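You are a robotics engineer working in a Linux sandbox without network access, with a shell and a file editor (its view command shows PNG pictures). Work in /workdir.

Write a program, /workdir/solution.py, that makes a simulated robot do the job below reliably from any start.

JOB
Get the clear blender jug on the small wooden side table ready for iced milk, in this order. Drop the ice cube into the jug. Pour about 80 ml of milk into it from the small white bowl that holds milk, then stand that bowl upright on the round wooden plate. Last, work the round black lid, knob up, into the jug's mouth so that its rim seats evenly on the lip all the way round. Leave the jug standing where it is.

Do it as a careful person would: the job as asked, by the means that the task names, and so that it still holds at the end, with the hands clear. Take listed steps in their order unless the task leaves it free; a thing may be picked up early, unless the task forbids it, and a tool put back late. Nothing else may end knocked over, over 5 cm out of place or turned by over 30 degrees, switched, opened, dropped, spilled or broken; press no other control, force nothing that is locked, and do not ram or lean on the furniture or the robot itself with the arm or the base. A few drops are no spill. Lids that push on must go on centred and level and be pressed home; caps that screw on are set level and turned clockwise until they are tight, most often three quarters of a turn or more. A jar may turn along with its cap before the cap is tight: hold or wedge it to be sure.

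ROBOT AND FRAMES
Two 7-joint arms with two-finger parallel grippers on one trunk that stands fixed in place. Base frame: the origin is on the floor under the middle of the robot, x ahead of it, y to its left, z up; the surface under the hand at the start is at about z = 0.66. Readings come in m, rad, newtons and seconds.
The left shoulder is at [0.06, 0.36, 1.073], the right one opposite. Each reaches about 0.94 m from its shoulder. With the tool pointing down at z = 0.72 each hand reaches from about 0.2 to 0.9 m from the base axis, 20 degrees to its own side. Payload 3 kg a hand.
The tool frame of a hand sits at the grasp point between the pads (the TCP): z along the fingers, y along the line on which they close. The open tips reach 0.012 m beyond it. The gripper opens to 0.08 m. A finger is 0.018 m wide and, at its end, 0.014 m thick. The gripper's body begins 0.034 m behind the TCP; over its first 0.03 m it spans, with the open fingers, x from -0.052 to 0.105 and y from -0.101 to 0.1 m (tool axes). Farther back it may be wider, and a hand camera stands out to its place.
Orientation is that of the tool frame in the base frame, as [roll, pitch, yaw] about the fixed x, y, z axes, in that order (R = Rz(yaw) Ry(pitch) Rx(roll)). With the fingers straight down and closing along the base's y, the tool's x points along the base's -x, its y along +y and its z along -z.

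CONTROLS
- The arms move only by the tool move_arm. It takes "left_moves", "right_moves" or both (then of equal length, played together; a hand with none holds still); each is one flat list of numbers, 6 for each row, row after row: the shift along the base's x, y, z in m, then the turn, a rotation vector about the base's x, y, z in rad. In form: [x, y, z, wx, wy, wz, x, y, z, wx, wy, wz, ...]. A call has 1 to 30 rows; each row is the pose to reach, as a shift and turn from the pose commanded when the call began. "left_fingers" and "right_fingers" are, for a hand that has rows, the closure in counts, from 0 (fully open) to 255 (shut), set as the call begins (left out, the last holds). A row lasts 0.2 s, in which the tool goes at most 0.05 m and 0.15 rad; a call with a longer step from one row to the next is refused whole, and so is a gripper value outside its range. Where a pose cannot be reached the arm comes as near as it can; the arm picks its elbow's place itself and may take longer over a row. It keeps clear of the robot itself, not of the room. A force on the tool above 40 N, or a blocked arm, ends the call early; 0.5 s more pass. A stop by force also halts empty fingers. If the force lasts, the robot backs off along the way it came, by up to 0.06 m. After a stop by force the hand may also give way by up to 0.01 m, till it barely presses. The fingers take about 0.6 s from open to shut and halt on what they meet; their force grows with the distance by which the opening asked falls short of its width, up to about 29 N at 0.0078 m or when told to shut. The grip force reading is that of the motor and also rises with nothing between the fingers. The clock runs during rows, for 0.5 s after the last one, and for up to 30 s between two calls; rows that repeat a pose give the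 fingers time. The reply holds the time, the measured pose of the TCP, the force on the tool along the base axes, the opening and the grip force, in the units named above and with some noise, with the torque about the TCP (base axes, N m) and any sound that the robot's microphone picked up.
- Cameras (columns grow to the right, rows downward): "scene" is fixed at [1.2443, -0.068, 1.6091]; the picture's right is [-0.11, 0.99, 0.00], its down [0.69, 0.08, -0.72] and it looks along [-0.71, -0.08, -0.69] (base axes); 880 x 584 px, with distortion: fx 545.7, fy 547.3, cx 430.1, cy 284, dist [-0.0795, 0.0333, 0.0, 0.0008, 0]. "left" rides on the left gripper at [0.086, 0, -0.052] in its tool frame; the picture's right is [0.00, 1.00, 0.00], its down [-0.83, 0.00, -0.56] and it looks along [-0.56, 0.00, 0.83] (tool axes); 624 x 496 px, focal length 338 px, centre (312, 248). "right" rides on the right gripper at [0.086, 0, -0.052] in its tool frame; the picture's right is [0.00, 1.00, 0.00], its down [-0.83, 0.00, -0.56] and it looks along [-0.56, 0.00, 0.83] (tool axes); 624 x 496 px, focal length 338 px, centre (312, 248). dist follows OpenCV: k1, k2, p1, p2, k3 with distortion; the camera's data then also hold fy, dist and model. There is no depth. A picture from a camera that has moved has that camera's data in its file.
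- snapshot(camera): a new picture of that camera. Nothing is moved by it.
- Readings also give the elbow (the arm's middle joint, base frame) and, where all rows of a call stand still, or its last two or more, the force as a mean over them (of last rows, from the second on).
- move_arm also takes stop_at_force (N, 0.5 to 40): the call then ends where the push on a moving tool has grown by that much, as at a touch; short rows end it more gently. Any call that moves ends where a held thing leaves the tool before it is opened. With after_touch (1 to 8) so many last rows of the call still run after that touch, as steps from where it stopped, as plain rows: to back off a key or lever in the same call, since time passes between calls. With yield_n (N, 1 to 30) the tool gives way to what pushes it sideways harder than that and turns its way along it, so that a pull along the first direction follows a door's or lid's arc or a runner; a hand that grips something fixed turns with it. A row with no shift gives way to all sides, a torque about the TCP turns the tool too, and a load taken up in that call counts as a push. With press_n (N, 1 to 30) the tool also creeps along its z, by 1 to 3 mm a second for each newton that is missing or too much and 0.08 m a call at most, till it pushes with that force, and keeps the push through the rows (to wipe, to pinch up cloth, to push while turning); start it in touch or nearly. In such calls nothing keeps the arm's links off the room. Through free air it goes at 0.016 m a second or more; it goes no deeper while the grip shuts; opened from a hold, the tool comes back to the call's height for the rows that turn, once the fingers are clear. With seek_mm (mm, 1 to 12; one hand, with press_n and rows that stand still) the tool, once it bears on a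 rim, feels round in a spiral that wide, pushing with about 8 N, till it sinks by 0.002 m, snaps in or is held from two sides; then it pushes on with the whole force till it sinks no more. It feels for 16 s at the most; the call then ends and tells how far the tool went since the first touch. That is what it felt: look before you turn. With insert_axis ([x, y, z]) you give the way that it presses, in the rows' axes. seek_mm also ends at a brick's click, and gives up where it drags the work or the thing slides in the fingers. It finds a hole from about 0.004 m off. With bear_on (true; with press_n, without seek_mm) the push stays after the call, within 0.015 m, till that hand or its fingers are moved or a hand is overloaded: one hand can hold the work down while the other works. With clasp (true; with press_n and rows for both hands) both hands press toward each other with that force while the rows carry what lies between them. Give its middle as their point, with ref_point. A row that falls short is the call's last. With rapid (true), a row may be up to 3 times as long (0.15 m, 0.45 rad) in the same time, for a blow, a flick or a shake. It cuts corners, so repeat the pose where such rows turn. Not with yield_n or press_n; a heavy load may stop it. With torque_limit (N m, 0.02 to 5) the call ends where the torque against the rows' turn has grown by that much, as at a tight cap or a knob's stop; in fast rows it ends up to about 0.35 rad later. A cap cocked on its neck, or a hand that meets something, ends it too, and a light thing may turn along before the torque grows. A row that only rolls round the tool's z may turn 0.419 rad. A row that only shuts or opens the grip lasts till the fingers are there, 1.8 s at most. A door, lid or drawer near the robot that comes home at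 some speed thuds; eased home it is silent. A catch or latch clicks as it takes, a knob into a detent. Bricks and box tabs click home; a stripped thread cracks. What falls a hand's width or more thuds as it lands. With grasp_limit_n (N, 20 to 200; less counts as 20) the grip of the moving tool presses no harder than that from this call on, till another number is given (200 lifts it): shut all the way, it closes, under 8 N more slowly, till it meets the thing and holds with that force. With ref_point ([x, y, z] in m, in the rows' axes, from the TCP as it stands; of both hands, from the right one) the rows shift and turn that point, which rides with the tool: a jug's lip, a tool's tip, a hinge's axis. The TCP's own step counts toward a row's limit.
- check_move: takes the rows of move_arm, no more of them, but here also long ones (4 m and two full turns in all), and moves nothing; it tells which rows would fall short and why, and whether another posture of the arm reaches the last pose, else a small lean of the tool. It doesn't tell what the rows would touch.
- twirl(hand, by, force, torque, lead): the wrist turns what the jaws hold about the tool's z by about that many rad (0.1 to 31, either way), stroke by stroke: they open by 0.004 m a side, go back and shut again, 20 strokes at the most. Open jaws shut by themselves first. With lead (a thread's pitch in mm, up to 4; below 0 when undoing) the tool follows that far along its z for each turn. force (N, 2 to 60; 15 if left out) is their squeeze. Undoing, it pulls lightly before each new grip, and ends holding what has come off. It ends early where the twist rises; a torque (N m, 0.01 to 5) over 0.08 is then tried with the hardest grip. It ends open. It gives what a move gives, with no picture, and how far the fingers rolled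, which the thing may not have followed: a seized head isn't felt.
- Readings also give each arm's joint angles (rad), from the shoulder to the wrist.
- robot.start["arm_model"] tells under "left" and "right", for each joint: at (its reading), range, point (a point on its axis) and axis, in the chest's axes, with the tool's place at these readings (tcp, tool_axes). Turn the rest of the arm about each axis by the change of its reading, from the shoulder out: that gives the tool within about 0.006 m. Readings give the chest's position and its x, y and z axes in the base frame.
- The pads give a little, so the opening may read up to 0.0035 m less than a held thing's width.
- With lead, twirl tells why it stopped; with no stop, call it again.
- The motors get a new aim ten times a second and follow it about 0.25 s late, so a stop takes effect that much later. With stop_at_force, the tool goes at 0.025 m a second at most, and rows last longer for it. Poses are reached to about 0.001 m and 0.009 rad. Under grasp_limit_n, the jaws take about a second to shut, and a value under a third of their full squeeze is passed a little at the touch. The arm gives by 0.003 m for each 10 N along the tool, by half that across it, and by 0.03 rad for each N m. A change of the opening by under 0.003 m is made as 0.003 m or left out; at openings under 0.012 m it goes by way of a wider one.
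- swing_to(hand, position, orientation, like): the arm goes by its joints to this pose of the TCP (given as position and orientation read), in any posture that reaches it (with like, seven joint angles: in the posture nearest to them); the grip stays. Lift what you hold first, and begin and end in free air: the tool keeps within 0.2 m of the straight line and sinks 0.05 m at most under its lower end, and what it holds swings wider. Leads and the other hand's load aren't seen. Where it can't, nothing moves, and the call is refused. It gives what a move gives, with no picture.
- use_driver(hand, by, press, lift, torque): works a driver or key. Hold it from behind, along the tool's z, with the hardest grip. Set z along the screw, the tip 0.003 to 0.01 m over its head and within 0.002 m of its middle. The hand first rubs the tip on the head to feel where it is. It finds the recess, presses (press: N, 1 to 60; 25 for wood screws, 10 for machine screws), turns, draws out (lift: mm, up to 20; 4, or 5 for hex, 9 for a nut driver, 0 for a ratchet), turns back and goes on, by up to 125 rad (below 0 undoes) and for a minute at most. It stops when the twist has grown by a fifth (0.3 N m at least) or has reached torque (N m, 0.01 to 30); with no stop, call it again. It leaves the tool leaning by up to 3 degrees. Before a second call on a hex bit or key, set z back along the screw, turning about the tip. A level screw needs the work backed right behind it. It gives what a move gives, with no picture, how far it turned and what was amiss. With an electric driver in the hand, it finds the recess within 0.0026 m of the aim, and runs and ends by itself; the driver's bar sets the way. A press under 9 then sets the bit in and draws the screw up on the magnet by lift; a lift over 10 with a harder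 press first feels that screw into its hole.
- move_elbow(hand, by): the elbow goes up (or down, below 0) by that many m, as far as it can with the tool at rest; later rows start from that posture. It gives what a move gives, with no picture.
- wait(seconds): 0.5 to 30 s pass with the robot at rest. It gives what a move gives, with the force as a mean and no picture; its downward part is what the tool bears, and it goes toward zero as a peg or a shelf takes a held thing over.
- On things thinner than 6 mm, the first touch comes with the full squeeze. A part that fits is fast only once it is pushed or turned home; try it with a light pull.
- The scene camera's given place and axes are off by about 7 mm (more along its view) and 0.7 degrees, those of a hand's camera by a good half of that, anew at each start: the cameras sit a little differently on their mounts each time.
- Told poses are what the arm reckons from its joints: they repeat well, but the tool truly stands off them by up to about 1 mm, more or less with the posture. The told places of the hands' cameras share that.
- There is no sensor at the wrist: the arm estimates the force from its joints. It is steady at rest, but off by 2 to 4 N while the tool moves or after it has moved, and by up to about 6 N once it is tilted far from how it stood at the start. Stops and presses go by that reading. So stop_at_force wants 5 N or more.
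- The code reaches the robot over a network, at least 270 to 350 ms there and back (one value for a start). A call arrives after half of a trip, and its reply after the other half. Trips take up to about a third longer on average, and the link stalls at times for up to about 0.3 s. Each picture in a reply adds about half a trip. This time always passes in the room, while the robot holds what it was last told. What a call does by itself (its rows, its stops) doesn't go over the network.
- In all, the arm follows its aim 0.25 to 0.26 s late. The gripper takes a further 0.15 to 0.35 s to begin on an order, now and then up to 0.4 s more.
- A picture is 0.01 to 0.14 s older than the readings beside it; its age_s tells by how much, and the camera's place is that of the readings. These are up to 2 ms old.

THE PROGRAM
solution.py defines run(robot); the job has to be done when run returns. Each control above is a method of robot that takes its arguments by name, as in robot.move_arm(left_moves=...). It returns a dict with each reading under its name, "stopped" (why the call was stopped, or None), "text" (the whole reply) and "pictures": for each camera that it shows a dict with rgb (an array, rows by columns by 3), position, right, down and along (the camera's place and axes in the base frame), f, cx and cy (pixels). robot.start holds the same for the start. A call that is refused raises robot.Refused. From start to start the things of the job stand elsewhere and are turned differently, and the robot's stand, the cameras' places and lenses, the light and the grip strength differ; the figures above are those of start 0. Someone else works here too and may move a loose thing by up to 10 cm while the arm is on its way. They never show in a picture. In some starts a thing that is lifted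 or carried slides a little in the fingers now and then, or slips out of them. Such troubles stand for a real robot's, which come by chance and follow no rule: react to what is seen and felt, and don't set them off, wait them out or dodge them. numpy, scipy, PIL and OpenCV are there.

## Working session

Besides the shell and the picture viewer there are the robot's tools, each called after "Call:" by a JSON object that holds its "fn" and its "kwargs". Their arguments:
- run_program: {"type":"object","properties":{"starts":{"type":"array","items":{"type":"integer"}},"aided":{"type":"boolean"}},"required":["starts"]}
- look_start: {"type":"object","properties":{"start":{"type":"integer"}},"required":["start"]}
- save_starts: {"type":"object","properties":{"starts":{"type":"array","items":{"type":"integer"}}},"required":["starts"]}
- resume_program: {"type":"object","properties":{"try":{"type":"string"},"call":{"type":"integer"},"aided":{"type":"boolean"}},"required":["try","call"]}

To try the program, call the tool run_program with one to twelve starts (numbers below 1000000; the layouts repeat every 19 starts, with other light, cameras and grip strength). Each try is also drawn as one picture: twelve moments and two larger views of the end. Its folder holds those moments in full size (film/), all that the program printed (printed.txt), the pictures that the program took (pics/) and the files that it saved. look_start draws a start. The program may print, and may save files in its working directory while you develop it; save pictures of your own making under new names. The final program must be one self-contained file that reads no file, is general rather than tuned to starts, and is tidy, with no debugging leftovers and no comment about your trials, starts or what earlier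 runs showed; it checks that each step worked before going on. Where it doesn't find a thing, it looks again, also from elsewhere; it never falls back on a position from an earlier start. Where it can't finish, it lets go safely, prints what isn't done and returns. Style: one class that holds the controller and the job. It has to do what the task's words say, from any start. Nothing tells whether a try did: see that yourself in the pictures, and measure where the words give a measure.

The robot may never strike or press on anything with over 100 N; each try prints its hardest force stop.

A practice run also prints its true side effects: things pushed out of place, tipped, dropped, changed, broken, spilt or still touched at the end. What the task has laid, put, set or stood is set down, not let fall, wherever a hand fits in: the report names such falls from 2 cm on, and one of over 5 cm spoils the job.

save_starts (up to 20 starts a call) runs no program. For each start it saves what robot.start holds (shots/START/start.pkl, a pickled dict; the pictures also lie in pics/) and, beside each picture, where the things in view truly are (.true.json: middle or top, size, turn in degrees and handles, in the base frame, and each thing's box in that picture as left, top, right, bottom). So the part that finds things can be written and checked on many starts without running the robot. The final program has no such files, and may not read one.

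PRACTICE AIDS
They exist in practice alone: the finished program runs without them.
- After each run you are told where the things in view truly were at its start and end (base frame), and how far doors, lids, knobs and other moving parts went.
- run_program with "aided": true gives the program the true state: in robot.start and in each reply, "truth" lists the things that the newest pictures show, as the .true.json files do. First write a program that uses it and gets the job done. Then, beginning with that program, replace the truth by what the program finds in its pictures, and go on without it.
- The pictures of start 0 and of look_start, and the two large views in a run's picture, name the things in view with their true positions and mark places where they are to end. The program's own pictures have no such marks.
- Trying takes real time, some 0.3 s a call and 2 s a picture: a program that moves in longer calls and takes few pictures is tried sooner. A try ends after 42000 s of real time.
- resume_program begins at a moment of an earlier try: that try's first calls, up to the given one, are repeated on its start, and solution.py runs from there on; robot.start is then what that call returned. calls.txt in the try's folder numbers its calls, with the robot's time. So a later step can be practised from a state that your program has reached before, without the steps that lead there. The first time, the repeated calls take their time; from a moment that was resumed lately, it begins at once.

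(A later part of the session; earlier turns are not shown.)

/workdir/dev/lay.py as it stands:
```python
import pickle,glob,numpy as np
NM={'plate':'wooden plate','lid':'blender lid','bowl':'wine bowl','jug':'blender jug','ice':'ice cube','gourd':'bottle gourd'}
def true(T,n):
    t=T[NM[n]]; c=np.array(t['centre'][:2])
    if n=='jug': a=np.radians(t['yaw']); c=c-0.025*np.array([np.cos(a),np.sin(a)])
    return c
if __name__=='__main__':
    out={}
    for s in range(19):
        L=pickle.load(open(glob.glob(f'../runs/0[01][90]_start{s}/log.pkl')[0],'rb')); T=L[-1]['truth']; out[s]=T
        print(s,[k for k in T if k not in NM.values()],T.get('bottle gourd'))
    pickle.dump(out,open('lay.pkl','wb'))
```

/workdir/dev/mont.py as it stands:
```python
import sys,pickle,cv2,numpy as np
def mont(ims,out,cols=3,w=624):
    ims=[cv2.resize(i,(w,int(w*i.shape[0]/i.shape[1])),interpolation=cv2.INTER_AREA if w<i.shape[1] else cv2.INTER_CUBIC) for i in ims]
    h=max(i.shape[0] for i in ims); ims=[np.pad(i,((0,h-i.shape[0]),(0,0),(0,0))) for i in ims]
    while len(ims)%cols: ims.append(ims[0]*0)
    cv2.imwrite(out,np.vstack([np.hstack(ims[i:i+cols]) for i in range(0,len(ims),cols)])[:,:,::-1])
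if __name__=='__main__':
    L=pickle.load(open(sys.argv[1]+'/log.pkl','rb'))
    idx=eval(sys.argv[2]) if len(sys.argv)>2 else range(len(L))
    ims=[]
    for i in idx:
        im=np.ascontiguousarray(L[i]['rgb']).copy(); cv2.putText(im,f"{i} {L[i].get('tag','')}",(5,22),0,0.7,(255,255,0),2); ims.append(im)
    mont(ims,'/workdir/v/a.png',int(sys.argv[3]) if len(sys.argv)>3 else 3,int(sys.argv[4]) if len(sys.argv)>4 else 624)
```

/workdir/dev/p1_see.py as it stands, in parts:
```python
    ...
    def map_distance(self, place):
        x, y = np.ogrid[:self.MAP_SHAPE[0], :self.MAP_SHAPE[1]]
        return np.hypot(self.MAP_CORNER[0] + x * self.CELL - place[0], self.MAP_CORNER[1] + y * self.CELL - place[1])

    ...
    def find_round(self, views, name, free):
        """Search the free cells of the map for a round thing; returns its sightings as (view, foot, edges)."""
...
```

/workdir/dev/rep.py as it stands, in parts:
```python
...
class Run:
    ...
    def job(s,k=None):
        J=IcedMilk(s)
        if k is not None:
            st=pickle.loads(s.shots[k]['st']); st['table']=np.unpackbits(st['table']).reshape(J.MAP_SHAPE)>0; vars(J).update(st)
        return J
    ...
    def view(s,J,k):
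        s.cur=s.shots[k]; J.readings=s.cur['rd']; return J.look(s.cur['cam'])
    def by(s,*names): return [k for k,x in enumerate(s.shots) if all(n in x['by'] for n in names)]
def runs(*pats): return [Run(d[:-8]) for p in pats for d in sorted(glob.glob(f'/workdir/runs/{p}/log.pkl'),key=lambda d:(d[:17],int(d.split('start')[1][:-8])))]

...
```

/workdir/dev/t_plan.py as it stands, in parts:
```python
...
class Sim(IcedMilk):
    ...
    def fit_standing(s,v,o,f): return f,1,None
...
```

```bash
cd /workdir/dev && cat p2_see.py p3_plan.py
```

```text
    # ------------------------------------------------------------------ table, gourd, handle, ice

    def tone_map(self, views, tone, height):
        """The mean of a tone over the views that show each cell, at this height above the table."""
        total, count = 0, 0.2
        for view in views:
            pixels = self.map_pixels(view, height)
            clear = self.sample(view["clear"], pixels)
            total, count = total + clear * self.sample(self.tones(view)[tone], pixels), count + clear
        return total / count

    def find_table(self, views):
        """The cells of the map that the table top covers."""
        wood = (self.tone_map(views, "wood", 0) > 0.6).astype(np.uint8)
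        count, labels, stats, _ = cv2.connectedComponentsWithStats(
            cv2.morphologyEx(wood, cv2.MORPH_OPEN, np.ones((9, 9))))
        if count < 2:
            return np.ones(self.MAP_SHAPE, bool)
        main = labels == 1 + np.argmax(stats[1:, cv2.CC_STAT_AREA])
        linked, _ = ndimage.label(self.tone_map(views, "wood", 0) > 0.25)
        top = (labels > 0) & (linked == np.median(linked[main]))
        corners = cv2.boxPoints(cv2.minAreaRect(cv2.findNonZero(top.astype(np.uint8))))
        return cv2.fillConvexPoly(np.zeros_like(wood), np.round(corners).astype(np.int32), 1) > 0

    def find_gourd(self, views):
        """Where the tall yellowish gourd stands, or None."""
        score = 0
        for radius, height in ((0.08, 0.06), (0.07, 0.09), (0.04, 0.155)):
            disc = cv2.getStructuringElement(cv2.MORPH_ELLIPSE, (int(radius / self.CELL) * 2 + 1,) * 2)
            score = score + cv2.filter2D(self.tone_map(views, "yellow", height) ** 2, -1, disc / disc.sum()) / 3
        if "plate" in self.things:
            score = score * (self.map_distance(self.things["plate"]) > 0.14)
        foot, strength = self.map_peak(score * self.table)
        self.dbg = strength  #DBG
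        shifts, contrast = self.box((-0.036, -0.036, 0), (0.036, 0.036, 0), 0.003), 0
        for view in views:
            points, _, normals = self.outline(view, self.GOURD, foot, np.eye(3))
            pixels = self.project(view, foot + shifts[:, None] + points)
            inside, outside = (self.sample(self.tones(view)["yellow"], pixels + step * normals) for step in (-3, 3))
            contrast = contrast + ((inside - outside) * self.sample(view["clear"], pixels)).mean(1)
        return foot + shifts[np.argmax(contrast)] if strength > 0.15 else None

    def find_handle(self, views):
        """The direction in which the jug's black handle points."""
        angles = np.radians(np.arange(0, 360, 2.0))
        points = self.things["jug"] + np.array([r * self.heading(angles) + z * self.UP for r, z in self.HANDLE])
        beside = 0.02 * self.heading(angles + np.pi / 2)
        score = 0
        for view in views:
            on, left, right = (self.project(view, points + shift * beside) for shift in (0, -1, 1))
            black = self.tones(view)["black"]
            contrast = self.sample(black, on) - (self.sample(black, left) + self.sample(black, right)) / 2
            score = score + (contrast * self.sample(view["clear"], on)).mean(0)
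        self.dbg = score  #DBG
        return angles[np.argmax(ndimage.gaussian_filter1d(score, 1.5, mode="wrap"))]

    def ice_map(self, view):
        """For each cell: how much it looks like a small pale thing on a darker ground, and whether it shows."""
        pixels = self.map_pixels(view, self.ICE[2] / 2)
        blue = self.sample(view["log"][..., 2], pixels)
        core = cv2.blur(cv2.erode(blue, np.ones((5, 5))), (7, 7))
        smooth = cv2.blur(blue, (5, 5))
        around = np.round(self.heading(np.arange(12) * np.pi / 6)[:, :2] * 0.036 / self.CELL).astype(int)
        ground = np.sort([np.roll(smooth, shift, (0, 1)) for shift in around], 0)[8]
        pale = cv2.blur(self.sample(self.tones(view)["pale"], pixels), (11, 11))
        return np.clip((core - ground) / 0.8, 0, 1) * pale, self.sample(view["clear"], pixels)

    def fit_ice(self, views, foot):
        """Match the cube's outline near foot; returns its foot, its turn and how well it matches."""
        corners = (np.indices((2, 2, 2)).reshape(3, -1).T - (0.5, 0.5, 0)) * self.ICE * 0.96
        patches = []
        for view in views:
            pixels = self.project(view, foot + 2.2 * corners - (0, 0, 0.6 * self.ICE[2]))
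            low, high = pixels.min(0), pixels.max(0)
            grid = np.dstack(np.meshgrid(*np.linspace(low, high, 48).T))
            patches.append((view, grid, (self.sample(self.tones(view)["pale"], grid) - 0.5)
                            * self.sample(view["clear"], grid), (high - low).mean() / 48))

        def match(x, y, angle):
            points = foot + (x, y, 0) + corners @ self.turn(angle * self.UP).T
            total = area = 0
            for view, grid, pale, soft in patches:
                hull = cv2.convexHull(self.project(view, points).astype(np.float32))[:, 0]
                normals = (np.roll(hull, -1, 0) - hull)[:, ::-1] * (-1, 1)
                normals /= np.linalg.norm(normals, axis=1, keepdims=True) + 1e-9
                inside = np.clip((grid @ normals.T - (hull * normals).sum(1)).min(-1) / (2 * soft) + 0.5, 0, 1)
                total, area = total + (inside * pale).sum(), area + inside.sum()
            return total, 2 * total / (area + 1e-6)

        angle = max(np.radians(np.arange(0, 90, 10)), key=lambda a: match(0, 0, a)[0])
        simplex = (0, 0, angle) + np.vstack([np.zeros(3), np.diag([0.004, 0.004, 0.3])])
        x, y, angle = minimize(lambda v: -match(*v)[0], simplex[0], method="Nelder-Mead",
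                               options={"initial_simplex": simplex, "maxfev": 90}).x
        return foot + (x, y, 0), angle, match(x, y, angle)[1]

    def find_ice(self, views):
        """Search the table for the ice cube; returns its foot and turn, or None."""
        maps = [self.ice_map(view) for view in views]
        score = sum(s * shown for s, shown in maps) / (sum(shown for _, shown in maps) + 0.15 * len(views))
        for name, radius in (("jug", 0.058), ("bowl", 0.045), ("lid", 0.075), ("gourd", 0.07), ("plate", 0.0)):
            if name in self.things:
                score = score * (self.map_distance(self.things[name]) >= radius)
        foot, strength = self.map_peak(cv2.GaussianBlur(score, (0, 0), 2) * self.table)
        self.dbg = (strength,)  #DBG
        if strength < 0.3:
            return None
        near = self.map_distance(foot) < 0.005
        plain = [view for view, (s, shown) in zip(views, maps) if (s * shown)[near].max() > 0.9 * strength]
        foot, angle, match = self.fit_ice(plain, foot)
        self.dbg = (strength, match, (score * self.table)[self.map_distance(foot) > 0.03].max())  #DBG
        return (foot, angle) if match > 0.4 else None

    def bowl_on_plate(self):
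        return ("bowl" in self.things and "plate" in self.things
                and np.linalg.norm((self.things["bowl"] - self.things["plate"])[:2]) < 0.05)

    def find_all(self, views, wanted):
        """Find the table and what stands on it, and learn from that how the cameras sit on their mounts."""
        self.table = self.find_table(views)
        self.things, sightings = {"jug": self.things["jug"]} if self.jug_known else {}, {}
        for name in [name for name in self.OUTLINES if name not in self.things]:
            free = self.table.copy()
            for other, foot in self.things.items():
                if (name, other) != ("bowl", "plate"):
                    free &= self.map_distance(foot) > self.BODIES[other][0][0] + 0.02
            seen = self.find_round(views, name, free)
            if seen:
                self.things[name], sightings[name] = np.median([foot for _, foot, _ in seen], 0), seen
        if "jug" in sightings:
            if not self.calibrated:
                self.calibrate(sightings)
            self.turns["jug"] = self.find_handle(views)
        if self.bowl_on_plate():
            self.things["bowl"][2] += self.PLATE_FLOOR
        gourd = self.find_gourd(views)
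        if gourd is not None:
            self.things["gourd"] = gourd
        ice = self.find_ice(views) if "ice" in wanted else None
        if ice is not None:
            self.things["ice"], self.turns["ice"] = ice

    def jug_floor(self, view):
        """How bright the view is just above the jug's floor, as a small map."""
        points = self.things["jug"] + self.box((-0.04, -0.04, 0.042), (0.04, 0.04, 0.042), 0.0021)
        return self.sample(view["log"][..., 2], self.project(view, points)).reshape(40, 40)

    def find_milk(self, view, foot, axis):
        """The ml of milk in the bowl, from the dark seam of bubbles just under its edge on the far wall."""
        axes = self.turn(-self.righting(axis))
        eye = (self.camera_pose(view)[0] - foot) @ axes
        around = self.heading(np.arctan2(-eye[1], -eye[0]) + np.linspace(-0.9, 0.9, 240))
        levels = np.arange(0.008, 0.0505, 0.00025)
        radii = np.interp(levels, *self.BOWL_INSIDE)
        heights = levels[:, None] - radii[:, None] * (around @ axes[2]) / axes[2, 2]
        wall = np.interp(heights, *self.BOWL_INSIDE)[..., None] * around + heights[..., None] * self.UP
        pixels = self.project(view, foot + wall @ axes.T)
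        at_rim = wall + (eye - wall) * ((self.BOWL_HEIGHT - heights) / (eye[2] - heights))[..., None]
        shown = np.floor(self.sample(view["clear"], pixels)) * (np.linalg.norm(at_rim[..., :2], axis=-1) < 0.046)
        shown = cv2.erode(shown, np.ones((17, 9)))
        grey = self.sample(view["log"], pixels).mean(-1)
        darker = np.tanh(ndimage.gaussian_filter(grey, (3.5, 6), order=(2, 0)) / 0.004)
        specks = ndimage.gaussian_filter(np.clip(ndimage.gaussian_filter(grey, (0, 4)) - grey, 0, 0.04), (1.5, 0))
        darker, specks = ((layer * shown).sum(1) / np.maximum(shown.sum(1), 80) for layer in (darker, specks))
        seam = np.argmax(darker[:-12])
        level = levels[np.argmax(specks * np.exp(-((levels - levels[seam] + 0.0005) / 0.003) ** 2))] + 0.0012
        self.dbg = level, darker, self.sample(view["rgb"], pixels), shown  #DBG
        return 1e6 * np.pi * 0.00025 * (radii[levels < level] ** 2).sum() if darker[seam] > 0.25 else None

    # ------------------------------------------------------------------ planning

    def arm(self, hand, joints):
        """Place and axes of the tool, and a point and the axis of each joint, at these joint angles."""
        model = self.models[hand]
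        turned, shift = np.array(self.readings["chest axes"]).T, np.array(self.readings["chest position"])
        points, pivots = [], []
        for axis, point, angle in zip(model["axis"], model["point"], joints - model["at"]):
            points.append(turned @ point + shift)
            pivots.append(turned @ axis)
            step = self.turn(axis * angle)
            turned, shift = turned @ step, shift + turned @ (point - step @ point)
        return turned @ model["tcp"] + shift, turned @ model["tool_axes"].T, np.array(points), np.array(pivots)

    def hand_shape(self, name, grip=None):
        """Points in the tool frame that fill the gripper's body, and its fingers with what they hold."""
        body = [self.box((-0.026, -0.095, -0.095), (0.026, 0.095, -0.04), 0.028),
                self.box((-0.046, -0.018, -0.095), (0.108, 0.018, -0.04), 0.028)]
        half = self.OPENINGS[name][0] / 2
        tips = [self.box((-0.004, -half - out, z), (0.004, half + out, z)) for out, z in ((0.008, 0.006), (0.018, -0.02))]
        if grip is not None and name in self.OUTLINES:
            around = self.heading(np.arange(16) * np.pi / 8)
            axes = self.axes(self.upright(grip, np.zeros(3), 0))
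            tips += [grip[0] + (radius * around + height * self.UP) @ axes for radius, height in self.OUTLINES[name][0]]
        return np.vstack(body), np.vstack(tips)

    def obstacles(self, but):
        """Rows of x, y, radius and top for all things but these, the jug's handle and the robot's stand."""
        rows = [(*foot[:2], radius, foot[2] + height) for name, foot in self.things.items() if name not in but
                for radius, height in self.BODIES[name]]
        rows += [(*(self.things["jug"] + out * self.heading(self.turns["jug"]))[:2], 0.016, self.top + 0.187)
                 for out in (0.085, 0.106)]
        return np.array(rows + [(-9.83, 0, 10, 0.745)])

    def room(self, pose, shape, obstacles, links=np.zeros((0, 3))):
        """The least distance that the hand at this pose, and these points along its arm, keep from things."""
        body, tips = (pose[:3] + points @ self.axes(pose).T for points in shape)
        points = np.vstack([links, body, tips])
        thickness = np.where(np.arange(len(points)) < len(links), 0.065, 0.006)
        out = np.linalg.norm(points[:, None, :2] - obstacles[:, :2], axis=-1) - obstacles[:, 2]
        over = points[:, 2:] - obstacles[:, 3]
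        gaps = np.hypot(np.maximum(out, 0), np.maximum(over, 0)).min(1) - thickness
        return min(self.AMPLE_ROOM, gaps.min(), body[:, 2].min() - self.top - 0.006)

    @staticmethod
    def progress(path):
        """How many rows at full pace it takes to reach each pose of a path."""
        steps = np.diff(path, axis=0)
        rows = np.maximum(np.linalg.norm(steps[:, :3], axis=1) / 0.045, np.linalg.norm(steps[:, 3:], axis=1) / 0.12)
        return np.r_[0, np.cumsum(rows + 1e-6)]

    def along(self, path, shares):
        progress = self.progress(path)
        return np.array([np.interp(shares * progress[-1], progress, column) for column in np.transpose(path)]).T

    def way(self, hand, poses):
        """The poses, led up to from where the hand is by a way above all things."""
        here = self.pose(hand)
        if np.linalg.norm(here[:2] - poses[0][:2]) < 0.035 and np.linalg.norm(here[3:] - poses[0][3:]) < 0.5:
            return list(poses)
        return [self.raised(here), self.raised(poses[0]), *poses]

    def trace(self, hand, poses, shape, obstacles):
        """Follow the way to the poses as the arm would: the least room left by things and by joint limits."""
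        joints = np.array(self.readings[hand + "_joint angles"])
        low, high = self.models[hand]["range"].T.copy()
        low[3] = 0.68
        path = [self.pose(hand), *self.way(hand, poses)]
        progress, least = self.progress(path), np.inf
        rows = np.linspace(0, progress[-1], int(progress[-1]) + 3)[1:]
        for row, pose in zip(rows, self.along(path, rows / rows[-1])):
            for _ in range(3):
                place, axes, points, pivots = self.arm(hand, joints)
                miss = np.r_[pose[:3] - place, self.turn_of(self.axes(pose) @ axes.T)]
                rates = np.hstack([np.cross(pivots, place - points), pivots])
                joints = joints + rates @ np.linalg.solve(rates.T @ rates + 1e-5 * np.eye(6), miss)
            forearm = np.linspace(points[3], points[5], 7)
            bulge = forearm[-3:] - 0.065 * self.SIDE[hand] * pivots[5]
            links = np.vstack([forearm, bulge, place - np.outer((0.15, 0.21), axes[:, 2])])
            slack = 0.15 * np.minimum(joints - low, high - joints).min() - np.linalg.norm(miss)
            if row >= progress[1]:
                least = min(least, slack, self.room(pose, shape, obstacles, links))
            if least < self.LEAST_ROOM:
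                break
        return least

    def choose(self, options, shape, but):
        """Of options (cost, hand, poses): hand and poses with the most room less their cost, or None."""
        obstacles = self.obstacles(but)
        bounds = [self.room(poses[-1], shape, obstacles) - cost for cost, _, poses in options]
        best, chosen = -np.inf, None
        for index in np.argsort(bounds)[::-1]:
            cost, hand, poses = options[index]
            within = np.linalg.norm(self.backed(poses[-1], 0.207)[:3] - self.shoulders[hand]) < 0.81
            if within and bounds[index] > max(best, self.LEAST_ROOM - cost):
                room = self.trace(hand, poses, shape, obstacles)
                if room >= self.LEAST_ROOM and room - cost > best:
                    best, chosen = room - cost, (hand, poses)
        return chosen

    def option(self, hand, poses, cost=0.0):
        """Poses for a hand with their cost, which grows with the reach and the twist of the wrist."""
        out = poses[-1][:2] - self.shoulders[hand][:2]
        twist = poses[-1][3] - np.arctan2(out[1], out[0]) + 0.4 * self.SIDE[hand]
        across = max(0, -self.SIDE[hand] * poses[-1][1] - 0.15)
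        return cost + 0.01 * np.linalg.norm(out) + 0.002 * abs(twist) + 0.08 * across, hand, poses

    def grasps(self, name, hand):
        """The ways to take a thing; the last pose is the grasp."""
        foot, found = self.things[name], []
        if name == "ice":
            for yaw in self.YAWS:
                askew = abs(self.wrap(yaw, np.pi / 2))
                found += [(0.04 * askew + 0.04 * abs(lean), np.r_[foot + 0.018 * self.UP, yaw + self.turns[name], 0, lean])
                          for lean in np.linspace(-0.75, 0.75, 7) if askew < 0.5]
        elif name == "lid":
            found = [(0.1 * abs(lean), np.r_[foot + (self.LID_HEIGHT - 0.001) * self.UP, yaw, 0, lean])
                     for lean in (0, -0.25, 0.25) for yaw in self.YAWS]
        else:
            for yaw in self.YAWS[::2] + self.turns[name] if name in self.turns else self.YAWS:
                for side in (-1, 1):
                    rim = foot + 0.0477 * side * self.heading(yaw + np.pi / 2) + self.BOWL_HEIGHT * self.UP
                    found.append((0, self.backed(np.r_[rim, yaw, -side * self.BOWL_SLOPE, 0], -0.012)))
        backs = (0.12, 0.055, 0) if name == "ice" else (0.055, 0)
        return [self.option(hand, [self.backed(pose, back) for back in backs], cost) for cost, pose in found]

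    def grip_at(self, pose, foot, axis=UP):
        """Foot and axis of a thing in the frame of the tool at this pose."""
        return (foot - pose[:3]) @ self.axes(pose), axis @ self.axes(pose)

    def upright(self, grip, foot, yaw):
        """The pose in which the held thing is upright with its foot at this place."""
        pose = np.r_[foot, yaw, self.righting(grip[1] @ self.DOWN)[:2]]
        return self.shifted(pose, -self.axes(pose) @ grip[0])

    def pouring(self, grip, yaw, tilt):
        """The pose that tips the bowl away from the fingers, with its lip and underside over the jug's mouth."""
        level = self.upright(grip, np.zeros(3), yaw)
        ahead = self.heading(np.arctan2(-level[1], -level[0]))
        tip = self.turn(tilt * np.cross(self.UP, ahead))
        above = np.interp(tilt, (0, 0.35, 0.7, 1.0), (0.041, 0.021, 0.001, -0.005))
        lip = self.things["jug"] + 0.034 * ahead + (self.JUG_HEIGHT + above) * self.UP
        from_lip = level[:3] - self.BOWL_RADIUS * ahead - self.BOWL_HEIGHT * self.UP
        return self.make_pose(lip + tip @ from_lip, tip @ self.axes(level), yaw)

    def deliveries(self, name, target, hand, grip):
        """The ways for a hand to bring the thing that it holds to the jug, the plate or a free spot."""
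        if name == "ice" and target == "jug":
            mouth = self.things["jug"] + (self.JUG_HEIGHT - 0.012) * self.UP
            return [self.option(hand, [np.r_[mouth + 0.07 * abs(lean) * self.UP, yaw, 0, lean]], 0.05 * abs(lean))
                    for yaw in self.YAWS for lean in (0, -0.3, 0.3)]
        if name == "bowl" and target == "jug":
            return [self.option(hand, [self.pouring(grip, yaw, tilt) for tilt in (0, 0.45, 0.9)]) for yaw in self.YAWS]
        return [self.option(hand, [self.upright(grip, self.seat(target), yaw)]) for yaw in self.YAWS]

    def seat(self, target):
        """Where the foot of a thing rests on the jug, on the plate or at a free spot (x, y) of the table."""
        if isinstance(target, str):
            return self.things[target] + {"jug": self.LID_SEAT, "plate": self.PLATE_FLOOR}[target] * self.UP
        return np.r_[target, self.top]

    def plan_delivery(self, name, target, hand, grip):
        return self.choose(self.deliveries(name, target, hand, grip), self.hand_shape(name, grip), (name, target))

    def plan_grasp(self, name, targets):
        """Hand and poses to take a thing, if possible with a hand that also reaches the targets."""
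        options = []
        for hand in self.HANDS:
            grasps = self.grasps(name, hand)
            grip = self.grip_at(min(grasps, key=lambda grasp: grasp[0])[2][-1], self.things[name])
            detour = sum(cost for target, cost in zip(targets, (1, 0.02))
                         if not self.plan_delivery(name, target, hand, grip))
            options += [(cost + detour, hand, poses) for cost, _, poses in grasps]
        return self.choose(options, self.hand_shape(name), (name,))

    def free_spots(self, name, hands):
        """Spots (x, y) of the table with room for this thing within reach of these hands, best first."""
        score = cv2.distanceTransform(np.pad(self.table, 1).astype(np.uint8), cv2.DIST_L2, 5)[1:-1, 1:-1] * self.CELL
        for x, y, radius, _ in self.obstacles((name,)):
            score = np.minimum(score, self.map_distance((x, y)) - radius)
        score = np.minimum(score - self.BODIES[name][0][0], 0.08)
        score[score < 0.015] = -1
        reach = np.max([self.map_distance(self.shoulders[hand]) for hand in hands], 0)
        score -= 0.3 * np.maximum(reach - 0.68, 0) + 0.02 * self.map_distance(self.things[name])
        for _ in range(20):
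            spot, merit = self.map_peak(score)
            if merit < -0.5:
                return
            score[self.map_distance(spot) < 0.04] = -1
            yield tuple(spot[:2])

    def plan_spot(self, hands):
        """A free spot where the held thing can be set down and be taken again by the last of these hands."""
        name, taken_from = self.held, self.things[self.held]
        for spot in [*self.free_spots(name, hands), tuple(taken_from[:2])]:
            self.things[name] = self.seat(spot)
            good = (self.plan_delivery(name, spot, self.holder, self.grip)
                    and self.choose(self.grasps(name, hands[-1]), self.hand_shape(name), (name,)))
            self.things[name] = taken_from
            if good:
                return spot
        raise RuntimeError(f"there is no free spot for the {name}")

    def viewpoint(self, target, distance, heading, slope):
        """The pose in which a hand's camera looks at the target from this distance and direction."""
        sight = np.cos(slope) * self.heading(heading) - np.sin(slope) * self.UP
        pose = np.r_[target - distance * sight, heading, 0, slope - 0.973]
        return self.shifted(pose, -self.axes(pose) @ (0.086, 0, -0.052))

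    def survey_pose(self, hand, x, y, distance, heading, slope):
        side = self.SIDE[hand]
        return self.viewpoint(np.array([x, side * y, self.TABLE_Z]), distance, side * heading, slope)
```

```bash
cd /workdir/dev && cat p4_move.py
```

```text
    # ------------------------------------------------------------------ moving

    def pose(self, hand):
        joints = self.readings[hand + "_joint angles"]
        axes = Rotation.from_euler("xyz", self.readings[hand + "_orientation"]).as_matrix()
        near_yaw = self.SIDE[hand] * (joints[6] - joints[0] - joints[2])
        return self.make_pose(self.readings[hand + "_position"], axes, near_yaw)

    def width(self, hand):
        return self.readings[hand + "_width"]

    def send(self, paths, **options):
        """One call of move_arm through these poses of each hand; returns why it stopped early, or None."""
        for hand, poses in paths.items():
            here = self.pose(hand)
            rows = [np.r_[pose[:3] - here[:3], self.turn_of(self.axes(pose) @ self.axes(here).T)] for pose in poses]
            options[hand + "_moves"] = np.ravel(rows).tolist()
        self.readings = self.robot.move_arm(**options)
        return self.readings["stopped"]

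    def follow(self, ways, pace=1.0):
        """Take the hands smoothly through their poses, and check that they arrive."""
        paths = {hand: [self.pose(hand), *poses] for hand, poses in ways.items()}
        rows = max(self.progress(path)[-1] for path in paths.values()) * np.pi / 2 / pace
        legs = int(np.ceil(rows / (30 - 2 / pace)))
        ease = (1 - np.cos(np.linspace(0, np.pi, int(rows / legs + 2 / pace) + 1)[1:])) / 2
        for leg in range(legs):
            stopped = self.send({hand: self.along(path, (leg + ease) / legs) for hand, path in paths.items()})
            if stopped:
                raise RuntimeError(f"a move was stopped: {stopped}")
        for hand, path in paths.items():
            if np.linalg.norm(self.pose(hand)[:3] - path[-1][:3]) > 0.012:
                raise RuntimeError(f"the {hand} hand fell short of its pose")

    def carry(self, *poses):
        """Take the held thing through the poses, easing to a halt at each so that nothing sloshes."""
        for pose in poses:
            if self.progress([self.pose(self.holder), pose])[-1] > 0.03:
                self.follow({self.holder: [pose]}, 0.55 if self.held == "bowl" else 0.8)

    def touch(self, hand, pose, step=0.005):
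        """Go slowly toward the pose until something is met; returns how far short of it the hand stays."""
        here = self.pose(hand)
        rows = min(30, int(np.linalg.norm(pose[:3] - here[:3]) / step) + 1)
        self.send({hand: np.linspace(here, pose, rows + 1)[1:]}, stop_at_force=8)
        return np.linalg.norm(pose[:3] - self.pose(hand)[:3])

    def stay(self, hand, rows, **options):
        self.readings = self.robot.move_arm(**{hand + "_moves": [0.0] * 6 * rows}, **options)

    def set_fingers(self, hand, opening):
        self.stay(hand, 1, grasp_limit_n=60, **{hand + "_fingers": int(round(255 * (1 - opening / 0.08)))})

    def press(self, hand, force):
        """Push straight down with this force, then take the load off again."""
        self.stay(hand, 12, press_n=force, insert_axis=[0, 0, -1])
        self.send({hand: [self.shifted(self.pose(hand), 0.00027 * force * self.UP)] * 2})

    def rest(self, hand):
        """Put a hand out of the way at its own side, with the arm in its first resting posture."""
        here, pose = self.pose(hand), self.survey_pose(hand, *self.REST)
        if self.progress([here, pose])[-1] > 0.3:
            self.follow({hand: [self.raised(here), pose]})
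        joints = self.readings[hand + "_joint angles"]
        like = self.rest_joints.setdefault(hand, list(joints))
        if np.abs(np.subtract(joints, like)).max() > 0.4:
            self.readings = self.robot.swing_to(hand=hand, position=list(self.readings[hand + "_position"]),
                                                orientation=list(self.readings[hand + "_orientation"]), like=like)

    # ------------------------------------------------------------------ looking round

    def survey(self, wanted):
        """Find the things on the table, looking from more places as long as a wanted one is missing."""
        views = []
        for number, place in enumerate(self.SURVEY):
            self.follow({hand: [self.survey_pose(hand, *place)] for hand in self.HANDS})
            views += [self.look(hand) for hand in self.HANDS]
            if number >= self.SURVEY.index(self.REST):
                self.find_all(views, wanted)
                if all(name in self.things for name in wanted):
                    break
        for hand in self.HANDS:
            self.rest(hand)
        self.need("jug")
        if not self.calibrated:
            for hand in self.HANDS:
                views += self.inspect_jug(hand)
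            self.find_all(views, wanted)
            self.need(*wanted)
        self.calibrated = self.jug_known = True

    def need(self, *names):
        for name in names:
            if name not in self.things:
                raise RuntimeError(f"the {name} was not found")

    def inspect_jug(self, hand):
        """Close views into the jug, from opposite sides as far as the arm allows."""
        mouth = self.things["jug"] + self.JUG_HEIGHT * self.UP
        options = [self.option(hand, [self.viewpoint(mouth, distance, yaw + turn, slope)
                                      for turn in (-span * self.SIDE[hand], 0)], distance - 0.03 * span)
                   for yaw in self.YAWS for span in (2.9, 1.6, 0.8) for distance, slope in ((0.21, 1.3), (0.28, 1.0))]
        plan, views = self.choose(options, self.hand_shape("lid"), ()), []
        self.rest(self.OTHER[hand])
        for pose in plan[1] if plan else ():
            self.follow({hand: [pose]})
            views.append(self.look(hand))
            self.empty_jug = hand, pose, views[-1]
        return views

    def glance(self):
        """Note which of the loose round things have been moved, as far as the cameras show them from here."""
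        views = [self.look(hand) for hand in self.HANDS]
        for name in ("plate", "lid", "bowl"):
            if name in self.things and name != self.held and not (name == "bowl" and self.bowl_on_plate()):
                seen = self.find_round(views, name, self.map_distance(self.things[name]) < self.FARTHEST_MOVE)
                if seen and all(np.linalg.norm(foot - self.things[name]) > 0.015 for _, foot, _ in seen):
                    print(f"moved {name} {self.things[name].round(3)} {seen[0][1].round(3)}")  #DBG
                    self.things[name] = seen[0][1]

    def look_again(self, hand, name):
        """Correct a thing's place from close by; returns how far off it was."""
        view, before = self.look(hand), self.things[name]
        distance = self.map_distance(before)
        if name == "ice":
            foot, _ = self.map_peak(np.prod(self.ice_map(view), 0) * (distance < 0.04))
            foot, self.turns[name], share = self.fit_ice([view], foot)
        else:
            foot, _ = self.map_peak(self.round_map(view, name)[0] * (distance < 0.04))
            foot, share, _ = self.fit_standing(view, self.OUTLINES[name][-1:], foot)
        if np.linalg.norm(foot - before) > 0.0025 or share < 0.65: print(f"saw {name} {((foot - before) * 1000).round(1)} {share:.2f}")  #DBG
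        if share < 0.4 and name in self.OUTLINES:
            seen = self.find_round([view, self.look(self.OTHER[hand])], name, distance < self.FARTHEST_MOVE)
            foot, share = (seen[0][1], 1) if seen else (foot, share)
        if share < 0.4:
            self.jug_known &= name != "jug"
            raise RuntimeError(f"the {name} is not where it was seen")
        if name == "bowl":
            self.milk_on_table = self.find_milk(view, foot, self.UP)
            print(f"on table {self.milk_on_table or 0:.0f} ml")  #DBG
        self.things[name] = np.r_[foot[:2], self.top]
        return self.things[name] - before

    def holding(self):
        _, least, most = self.OPENINGS[self.held]
        return least <= self.width(self.holder) <= most

    def check_grip(self):
        """Make sure that the thing is still held, and see how it sits now; returns the view if that showed."""
        if not self.holding():
            raise RuntimeError(f"the {self.held} is not in the fingers")
        if self.held == "ice":
            return None
        view, pose = self.look(self.holder), self.pose(self.holder)
        fits = [self.fit_held(view, pose, self.slide * (1, 0, 1, 0, 1) + (0, 0, further, 0, 0))
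                for further in (0, 0.004, 0.008, 0.012)]
        best = max(fits, key=lambda fit: fit[0] - 8 * np.linalg.norm((fit[1] - self.slide)[:3]))
        share, slide, foot, axes = self.fit_held(view, pose, best[1])
        if share > 0.55:
            self.slide, self.grip = slide, self.grip_at(pose, foot, axes[:, 2])
        if share < 0.7 or self.slide[2] > 0.0035: print(f"g {(self.slide * [1e3, 1e3, 1e3, 57, 57]).round().astype(int)} {share:.2f} {self.width(self.holder) * 1000:.1f}", end="; ")  #DBG
        return view if share > 0.55 else None

    def carried(self):
        """Foot and axis of the held thing in the base frame."""
        pose = self.pose(self.holder)
        return pose[:3] + self.axes(pose) @ self.grip[0], self.axes(pose) @ self.grip[1]
```

```bash
cd /workdir/dev && cat p5_job.py; cat mk.py rep.py ed.py
```

```text
    # ------------------------------------------------------------------ handling things

    def pick(self, name, targets):
        """Take a thing from the table, looking at it again just before the fingers get to it."""
        self.need(name, *targets)
        self.glance()
        for _ in range(5):
            plan = self.plan_grasp(name, targets)
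            if plan is None:
                raise RuntimeError(f"no hand can get at the {name}")
            hand, poses = plan
            self.rest(self.OTHER[hand])
            self.set_fingers(hand, self.OPENINGS[name][0])
            self.follow({hand: self.way(hand, poses[:-1])})
            shift = self.look_again(hand, name)
            if np.linalg.norm(shift) > 0.008:
                continue
            poses = [self.shifted(pose, shift) for pose in poses]
            self.follow({hand: [self.backed(poses[-1], 0.033)]})
            if self.touch(hand, poses[-1]) > 0.006:
                raise RuntimeError(f"the fingers met something on the way to the {name}")
            self.held, self.holder, self.slide = name, hand, np.zeros(5)
            self.grip = self.first_grip = self.grip_at(self.pose(hand), self.things[name])
            self.set_fingers(hand, 0)
            print(f"pick {name} {hand} {np.degrees(poses[-1][3:]).round()} z {self.pose(hand)[2] - self.top:.4f} w {self.width(hand)}")  #DBG
            if self.check_grip() is None and name != "ice":
                raise RuntimeError(f"the {name} sits badly in the fingers")
            if name == "bowl" and self.width(hand) > 0.0032:
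                # The pads do not lie flush on the wall: go on round the rim, the way that the bowl has turned.
                self.things[name][:2] = self.carried()[0][:2]
                onward = np.interp(self.width(hand), (0.0026, 0.0048, 0.0062), (0, 0.17, 0.36))
                self.let_go()
                self.turns[name] -= onward * np.sign(self.grip[0][0] * self.grip[0][1])
                continue
            lifted = poses[-2::-1] if name == "ice" else [self.shifted(poses[-1], 0.015 * self.UP)]
            self.follow({hand: lifted}, 0.3)
            self.check_grip()
            return
        raise RuntimeError(f"no firm hold on the {name}")

    def let_go(self):
        hand, name, self.held = self.holder, self.held, None
        self.set_fingers(hand, self.OPENINGS[name][0])
        self.turns[name] = self.wrap(self.pose(hand)[3], np.pi / 2)
        self.follow({hand: [self.backed(self.pose(hand), 0.05)]}, 0.4)

    def bring(self, name, *targets):
        """Carry a thing to above the first target; returns the poses that deliver it.

        Where the hand that can take it does not reach the target, it changes hands by way of the table.
        """
        for _ in range(5):
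            if self.held is None:
                self.pick(name, targets)
            hand, target = self.holder, targets[0]
            plan = self.plan_delivery(name, target, hand, self.grip)
            if plan is None:
                self.put_aside(hand, self.OTHER[hand])
                continue
            poses = plan[1]
            above = self.raised(poses[0])
            in_sight = target in self.things and name != "lid"
            if in_sight:
                above[:2] = self.things[target][:2]
                room = self.trace(hand, [above], self.hand_shape(name, self.grip), self.obstacles((name,)))
                above = above if room >= self.LEAST_ROOM else self.raised(poses[0])
            if name != "ice": print(f"bring {name} {target if isinstance(target, str) else np.round(target, 2)} {hand} {np.degrees(poses[-1][3:]).round()} t {self.readings['clock']}")  #DBG
            self.carry(self.raised(self.pose(hand)), above)
            self.check_grip()
            shift = self.look_again(hand, target) if in_sight else np.zeros(3)
            if np.linalg.norm(shift) < 0.012:
                return [self.shifted(pose, shift) for pose in poses]
        raise RuntimeError(f"the {name} could not be brought to its place")

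    def put(self, name, target):
        """Set a thing down gently on the plate or at a free spot."""
        yaw = self.bring(name, target)[-1][3]
        hand, seat = self.holder, self.seat(target)
        self.carry(*self.way(hand, [self.upright(self.grip, seat + 0.03 * self.UP, yaw)]))
        self.check_grip()
        self.follow({hand: [self.upright(self.grip, seat + 0.012 * self.UP, yaw)]}, 0.3)
        self.touch(hand, self.upright(self.grip, seat - 0.004 * self.UP, yaw), 0.0015)
        self.check_grip()
        foot, _ = self.carried()
        print(f"put {name} {foot.round(4)} F {self.readings[hand + '_contact_force']}")  #DBG
        if foot[2] > seat[2] + 0.006:
            raise RuntimeError(f"the {name} met something above its place")
        self.things[name] = np.r_[foot[:2], seat[2]]
        self.let_go()

    def put_aside(self, *hands):
        """Set the held thing down at a free spot within reach of these hands."""
        self.glance()
        self.put(self.held, self.plan_spot(hands))

    def free_hands(self):
        """Set down what is still held, and take both hands out of the way."""
        if self.held and self.holding() and self.carried()[0][2] > self.top + 0.005:
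            self.put_aside(self.holder)
        elif self.held:
            self.let_go()
        for hand in self.HANDS:
            self.rest(hand)

    # ------------------------------------------------------------------ the job

    def ice_in_jug(self):
        """Whether the jug's floor has changed since it was seen empty, looked at from the same pose."""
        if self.empty_jug is None:
            return False
        hand, pose, empty = self.empty_jug
        self.rest(self.OTHER[hand])
        self.follow({hand: self.way(hand, [pose])})
        change = self.jug_floor(self.look(hand)) - self.jug_floor(empty)
        print(f"ice change {cv2.blur(np.abs(change - np.median(change)), (9, 9)).max():.2f}")  #DBG
        return cv2.blur(np.abs(change - np.median(change)), (9, 9)).max() > 0.15

    def drop_ice(self):
        """Let go of the cube in the jug's mouth, and see that it has landed inside."""
        if "ice" in self.things:
            mouth = self.bring("ice", "jug")[0]
            self.carry(self.raised(mouth), self.shifted(mouth, 0.045 * self.UP))
            if self.touch(self.holder, mouth) > 0.012:
                raise RuntimeError("the hand met something at the jug's mouth")
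            self.let_go()
            del self.things["ice"]
        if not self.ice_in_jug():
            raise RuntimeError("the ice cube is not to be seen in the jug")

    def measure_milk(self):
        """How many ml the held bowl holds once the milk has settled, or None if its edge does not show."""
        self.readings = self.robot.wait(seconds=1.5)
        view = self.check_grip()
        return view and self.find_milk(view, *self.carried())

    def tip_bowl(self, yaw, to_keep):
        """Tip the bowl over the jug as far as leaves this many ml in it, and right it again."""
        tilt = np.radians(np.interp(to_keep, *self.TILTS))
        poses = [self.pouring(self.grip, yaw, angle) for angle in np.linspace(0, tilt, 9)]
        try:
            self.follow({self.holder: poses}, 0.5)
            self.readings = self.robot.wait(seconds=4)
        finally:
            self.follow({self.holder: poses[:1]}, 0.5)

    def pour_milk(self):
        """Pour a little short of the amount, measure what is left in the bowl, and make up the rest."""
        yaw, aim, error = None, None, -10.0
        for _ in range(8):
            if self.held is None:
                yaw = self.bring("bowl", "jug", "plate")[0][3]
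            self.carry(self.pouring(self.grip, yaw, 0))
            left = self.measure_milk()
            print(f"milk {left or 0:.0f} aim {aim or 0:.0f} {self.dbg[1].max():.2f}")  #DBG
            if left is None or (self.milk_at_first is None and left < 0.8 * self.MILK_ML):
                raise RuntimeError("the level of the milk does not show")
            if self.milk_at_first is None:
                self.milk_at_first = left + 0.7 * np.clip((self.milk_on_table or left) - left, -20, 20)
            if self.milk_at_first - left > self.MILK_ML - 5:
                print(f"Poured {self.milk_at_first - left:.0f} ml of milk.")
                return
            if self.slide[2] > 0.011:
                self.put_aside(self.holder)
                continue
            error = error if aim is None else np.clip(left - aim, -15, error + 15)
            aim = self.milk_at_first - self.MILK_ML - error
            self.tip_bowl(yaw, aim)
        raise RuntimeError("too little milk comes out")

    def stand_bowl(self):
        """Set the bowl on the middle of the plate, and see that it stands there."""
        if self.held or not self.bowl_on_plate():
            self.put("bowl", "plate")
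            view = self.look(self.holder)
            self.things["bowl"], share, _ = self.fit_standing(view, self.OUTLINES["bowl"], self.things["bowl"])
            print(f"bowl stands {share:.2f}")  #DBG
            if share < 0.4 or not self.bowl_on_plate():
                raise RuntimeError("the bowl is not to be seen standing on the plate")

    def go_over_jug(self, hands):
        """Take the first of these hands that reaches, shut, to above the jug; returns it and its pose on the knob."""
        knob = self.seat("jug") + (self.LID_HEIGHT + self.FINGERTIPS) * self.UP
        options = [self.option(hand, [np.r_[knob, yaw, 0, 0]], rank) for rank, hand in enumerate(hands)
                   for yaw in self.YAWS]
        plan = self.choose(options, self.hand_shape("lid"), ("lid", "jug"))
        if plan is None:
            raise RuntimeError("no hand can get over the jug")
        hand, (pose,) = plan
        self.rest(self.OTHER[hand])
        self.set_fingers(hand, 0)
        self.follow({hand: self.way(hand, [self.raised(pose)])})
        return hand, pose

    def insert_lid(self):
        """Measure the jug's rim, lower the lid into it, feeling round if it catches, and push it in."""
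        plan = self.plan_grasp("lid", ("jug",))
        hand, pose = self.go_over_jug((plan[0], self.OTHER[plan[0]]) if plan else self.HANDS)
        shift = self.look_again(hand, "jug")
        self.follow({hand: self.way(hand, [self.shifted(pose, shift + 0.012 * self.UP)])})
        self.look_again(hand, "jug")
        yaw = self.bring("lid", "jug")[0][3]
        hand = self.holder
        for shift in [np.zeros(3), *(0.004 * self.heading(np.arange(4) * np.pi / 2))]:
            seat = self.seat("jug") + shift
            self.carry(self.upright(self.grip, seat + 0.024 * self.UP, yaw))
            self.touch(hand, self.upright(self.grip, seat - 0.003 * self.UP, yaw), 0.001)
            self.check_grip()
            print(f"lid gap {self.carried()[0][2] - seat[2]:.4f} F {self.readings[hand + '_contact_force']}")  #DBG
            if self.carried()[0][2] < seat[2] + 0.0105:
                self.press(hand, 30)
                self.let_go()
                del self.things["lid"]
                return
            self.carry(self.upright(self.grip, seat + 0.024 * self.UP, yaw))
        raise RuntimeError("the lid does not go into the jug's mouth")

    def seat_lid(self):
        """Put the lid in, press it home on its knob, and check by sight and touch that it is down on the lip."""
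        if "lid" in self.things:
            self.insert_lid()
        hand, pose = self.go_over_jug((self.holder, self.OTHER[self.holder]))
        foot, share, _ = self.fit_standing(self.look(hand), self.OUTLINES["lid"], self.seat("jug"))
        shift = (foot - self.seat("jug")) * (1, 1, 0)
        if share < 0.4 or np.linalg.norm(shift) > 0.01:
            raise RuntimeError("the lid is not to be seen on the jug")
        self.follow({hand: [self.shifted(pose, shift + 0.018 * self.UP)]})
        self.touch(hand, self.shifted(pose, shift - 0.004 * self.UP), 0.002)
        self.press(hand, 30)
        gap = self.pose(hand)[2] - pose[2]
        print(f"knob {shift.round(4)} {share:.2f} gap {gap:.4f} F {self.readings[hand + '_contact_force']}")  #DBG
        self.follow({hand: [self.raised(self.pose(hand))]})
        if abs(gap) > 0.004:
            raise RuntimeError("the lid is not down on the lip")

    def work(self):
        """Do the steps in their order; after a trouble, start the step afresh from a new look round."""
        steps = [("the ice cube is not in the jug", self.drop_ice, ("ice", "jug", "bowl", "plate", "lid")),
                 ("the milk is not poured", self.pour_milk, ("jug", "bowl", "plate", "lid")),
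                 ("the bowl is not on the plate", self.stand_bowl, ("jug", "bowl", "plate", "lid")),
                 ("the lid is not seated", self.seat_lid, ("jug", "lid"))]
        troubles, surveyed = 0, False
        while steps and troubles < self.MOST_TROUBLES:
            _, step, wanted = steps[0]
            try:
                if troubles:
                    self.free_hands()
                if troubles or not surveyed:
                    self.survey(wanted)
                    surveyed = True
                step()
                steps, troubles = steps[1:], 0
            except (RuntimeError, self.robot.Refused) as trouble:
                print("Trouble:", trouble)
                troubles += 1
        for lack, _, _ in steps:
            print("Not done:", lack)
        for _ in range(self.MOST_TROUBLES):
            try:
                return self.free_hands()
            except (RuntimeError, self.robot.Refused) as trouble:
                print("Trouble:", trouble)
        print("Not done: the hands are not clear")


def run(robot):
    IcedMilk(robot).work()
"""mk.py final | dev [extra.py]"""
import sys,os
os.chdir('/workdir/dev')
def source(): return ''.join(open(f).read() for f in ('p0_head.py','p1_see.py','p2_see.py','p3_plan.py','p4_move.py','p5_job.py'))
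if __name__=='__main__':
    s=source()
    if sys.argv[1]=='final': s=''.join(l for l in s.splitlines(True) if '#DBG' not in l)
    else: s+=open('tap.py').read()+''.join(open(f).read() for f in sys.argv[2:])
    compile(s,'solution.py','exec'); open('../solution.py','w').write(s); print(len(s.splitlines()),'lines')
"""load logged runs and rebuild the job's state at any snapshot"""
import pickle,glob,sys,time,numpy as np,mk
from lay import *
from mont import mont
exec(compile("".join(l for l in mk.source().splitlines(True) if not ("#DBG" in l and "print(" in l)),"src","exec"))
np.set_printoptions(suppress=True,linewidth=200)
class Run:
    def __init__(s,d):
        s.d=d if '/' in d else '/workdir/runs/'+d; s.L=pickle.load(open(s.d+'/log.pkl','rb')); s.start=s.L[0][2]
        fs=[f for f in sorted(glob.glob(s.d+'/pics/*.png')) if '/000_' not in f]; s.shots=[]; rd=s.start; T={}
        fs=fs[len(fs)-sum(e[0]=='snapshot' for e in s.L):]
        for e in s.L:
            t=e[2].get('truth') or []
            T={**T,**{x['name']:x for x in (t['things'] if isinstance(t,dict) else t)}}
            if 'left_position' in e[2]: rd=e[2]
            if e[0]=='snapshot': s.shots.append(dict(cam=e[1]['camera'],rep=e[2],rd=rd,T=T,st=e[3],f=fs[len(s.shots)],by=e[4] if len(e)>4 else ''))
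    def job(s,k=None):
        J=IcedMilk(s)
        if k is not None:
            st=pickle.loads(s.shots[k]['st']); st['table']=np.unpackbits(st['table']).reshape(J.MAP_SHAPE)>0; vars(J).update(st)
        return J
    def snapshot(s,camera): return {'pictures':{camera:dict(s.cur['rep']['pictures'][camera],rgb=cv2.imread(s.cur['f'])[:,:,::-1].copy())}}
    def view(s,J,k):
        s.cur=s.shots[k]; J.readings=s.cur['rd']; return J.look(s.cur['cam'])
    def by(s,*names): return [k for k,x in enumerate(s.shots) if all(n in x['by'] for n in names)]
def runs(*pats): return [Run(d[:-8]) for p in pats for d in sorted(glob.glob(f'/workdir/runs/{p}/log.pkl'),key=lambda d:(d[:17],int(d.split('start')[1][:-8])))]

def milkpic(J,txt):
    lv,sc,im,sh=J.dbg; im=im.astype('f'); m=np.median(im[sh>0],0); im=np.clip((im-m)*3+128,0,255)*(0.5+0.5*sh[...,None])
    im=np.pad(im[::-1].astype('u1'),((0,0),(0,60),(0,0))); im=cv2.resize(im,None,fx=1.3,fy=2); H=im.shape[0]
    cv2.polylines(im,[np.c_[312+75*np.maximum(sc,0)/sc.max(),H-1-2*np.arange(len(sc))].astype('i4')],False,(0,255,0))
    y=int(H-1-(lv-0.008)*8000); cv2.line(im,(0,y),(25,y),(255,0,0)); cv2.line(im,(290,y),(330,y),(255,0,0)); cv2.putText(im,txt+' %.1f'%(lv*1000),(5,H-8),0,0.6,(255,255,0),2); return im
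def sub(f,*pairs):
    s=open(f).read()
    for a,b in pairs:
        assert s.count(a)==1,(f,a,s.count(a)); s=s.replace(a,b)
    open(f,'w').write(s)
def method(f,name,text):
    import re
    s=open(f).read(); a=s.index('    def '+name+'('); m=re.search(r'\n\n(    def |    @|    # ---|\ndef |$)',s[a:])
    open(f,'w').write(s[:a]+text.strip('\n')+s[a+m.start():])
```

```bash
cd /workdir/dev && python3 mk.py final && cat tap.py && cat > t_gl.py <<'E'
from rep import *
for R in runs(sys.argv[1]):
    ks=R.by('glance')
    for a,b in zip(ks[::2],ks[1::2]):
        J=R.job(a); V=[R.view(J,a),R.view(J,b)]
        T=R.shots[b]['T']; out=[]
        for name,tn in (('plate','wooden plate'),('lid','blender lid'),('bowl','wine bowl')):
            if name not in J.things or name==J.held: continue
            t=T.get(tn) or T.get('cunca'); c=np.array(t.get('middle',t.get('top',t.get('center'))))
            seen=J.find_round(V,name,J.map_distance(J.things[name])<J.FARTHEST_MOVE)
            old=[J.fit_standing(v,J.OUTLINES[name],J.things[name]) for v in V]
            out.append('%s off%.0f new[%s] ag %.2f/%.2f old[%s]'%(name,1e3*np.linalg.norm(c[:2]-J.things[name][:2]),' '.join('%.0f:%.2f'%(1e3*np.linalg.norm(f[:2]-c[:2]),len(e[0])/120) for _,f,e in seen),*J.dbg,' '.join('%.0f:%.2f'%(1e3*np.linalg.norm(f-J.things[name]),s) for f,s,_ in old)))
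        print(R.d[-8:],a,' | '.join(out))
E
python3 t_gl.py "019*"; python3 t_gl.py "018*"
```

```text
1136 lines


import pickle, time, sys
np.set_printoptions(suppress=True)
class Tap:
    def __init__(s, robot):
        s.r = robot; s.start = robot.start; s.Refused = robot.Refused; s.log = [("start", {}, s.slim(robot.start))]; s.job = None
    def slim(s, rep):
        rep = dict(rep); rep["pictures"] = {c: {k: v for k, v in p.items() if k != "rgb"} for c, p in rep.get("pictures", {}).items()}; return rep
    def state(s):
        return pickle.dumps({k: (np.packbits(v) if k == "table" else v) for k, v in vars(s.job).items() if k not in ("robot", "readings", "dbg", "models", "views", "empty_jug", "pouring")})
    def __getattr__(s, n):
        def call(**kw):
            st = s.state(); f = sys._getframe(1); by = []
            while f: by.append(f.f_code.co_name + (":" + str(f.f_locals["name"]) if "name" in f.f_locals else "")); f = f.f_back
            try: rep = getattr(s.r, n)(**kw)
            except s.Refused as e:
                s.log.append((n, kw, {"refused": str(e)}, st)); raise
            s.log.append((n, kw, s.slim(rep), st, by)); return rep
        return call
def run(robot):
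    t = Tap(robot); t.job = IcedMilk(t)
    try: MAIN(t.job)
    finally: pickle.dump(t.log, open("log.pkl", "wb")); print("clock", t.job.readings["clock"], "cpu %.0f" % time.process_time())
def MAIN(job): job.work()Traceback (most recent call last):
  File "/workdir/dev/t_gl.py", line 12, in <module>
    out.append('%s off%.0f new[%s] ag %.2f/%.2f old[%s]'%(name,1e3*np.linalg.norm(c[:2]-J.things[name][:2]),' '.join('%.0f:%.2f'%(1e3*np.linalg.norm(f[:2]-c[:2]),len(e[0])/120) for _,f,e in seen),*J.dbg,' '.join('%.0f:%.2f'%(1e3*np.linalg.norm(f-J.things[name]),s) for f,s,_ in old)))
                                                                                  ~^^^^
IndexError: too many indices for array: array is 0-dimensional, but 1 were indexed
```

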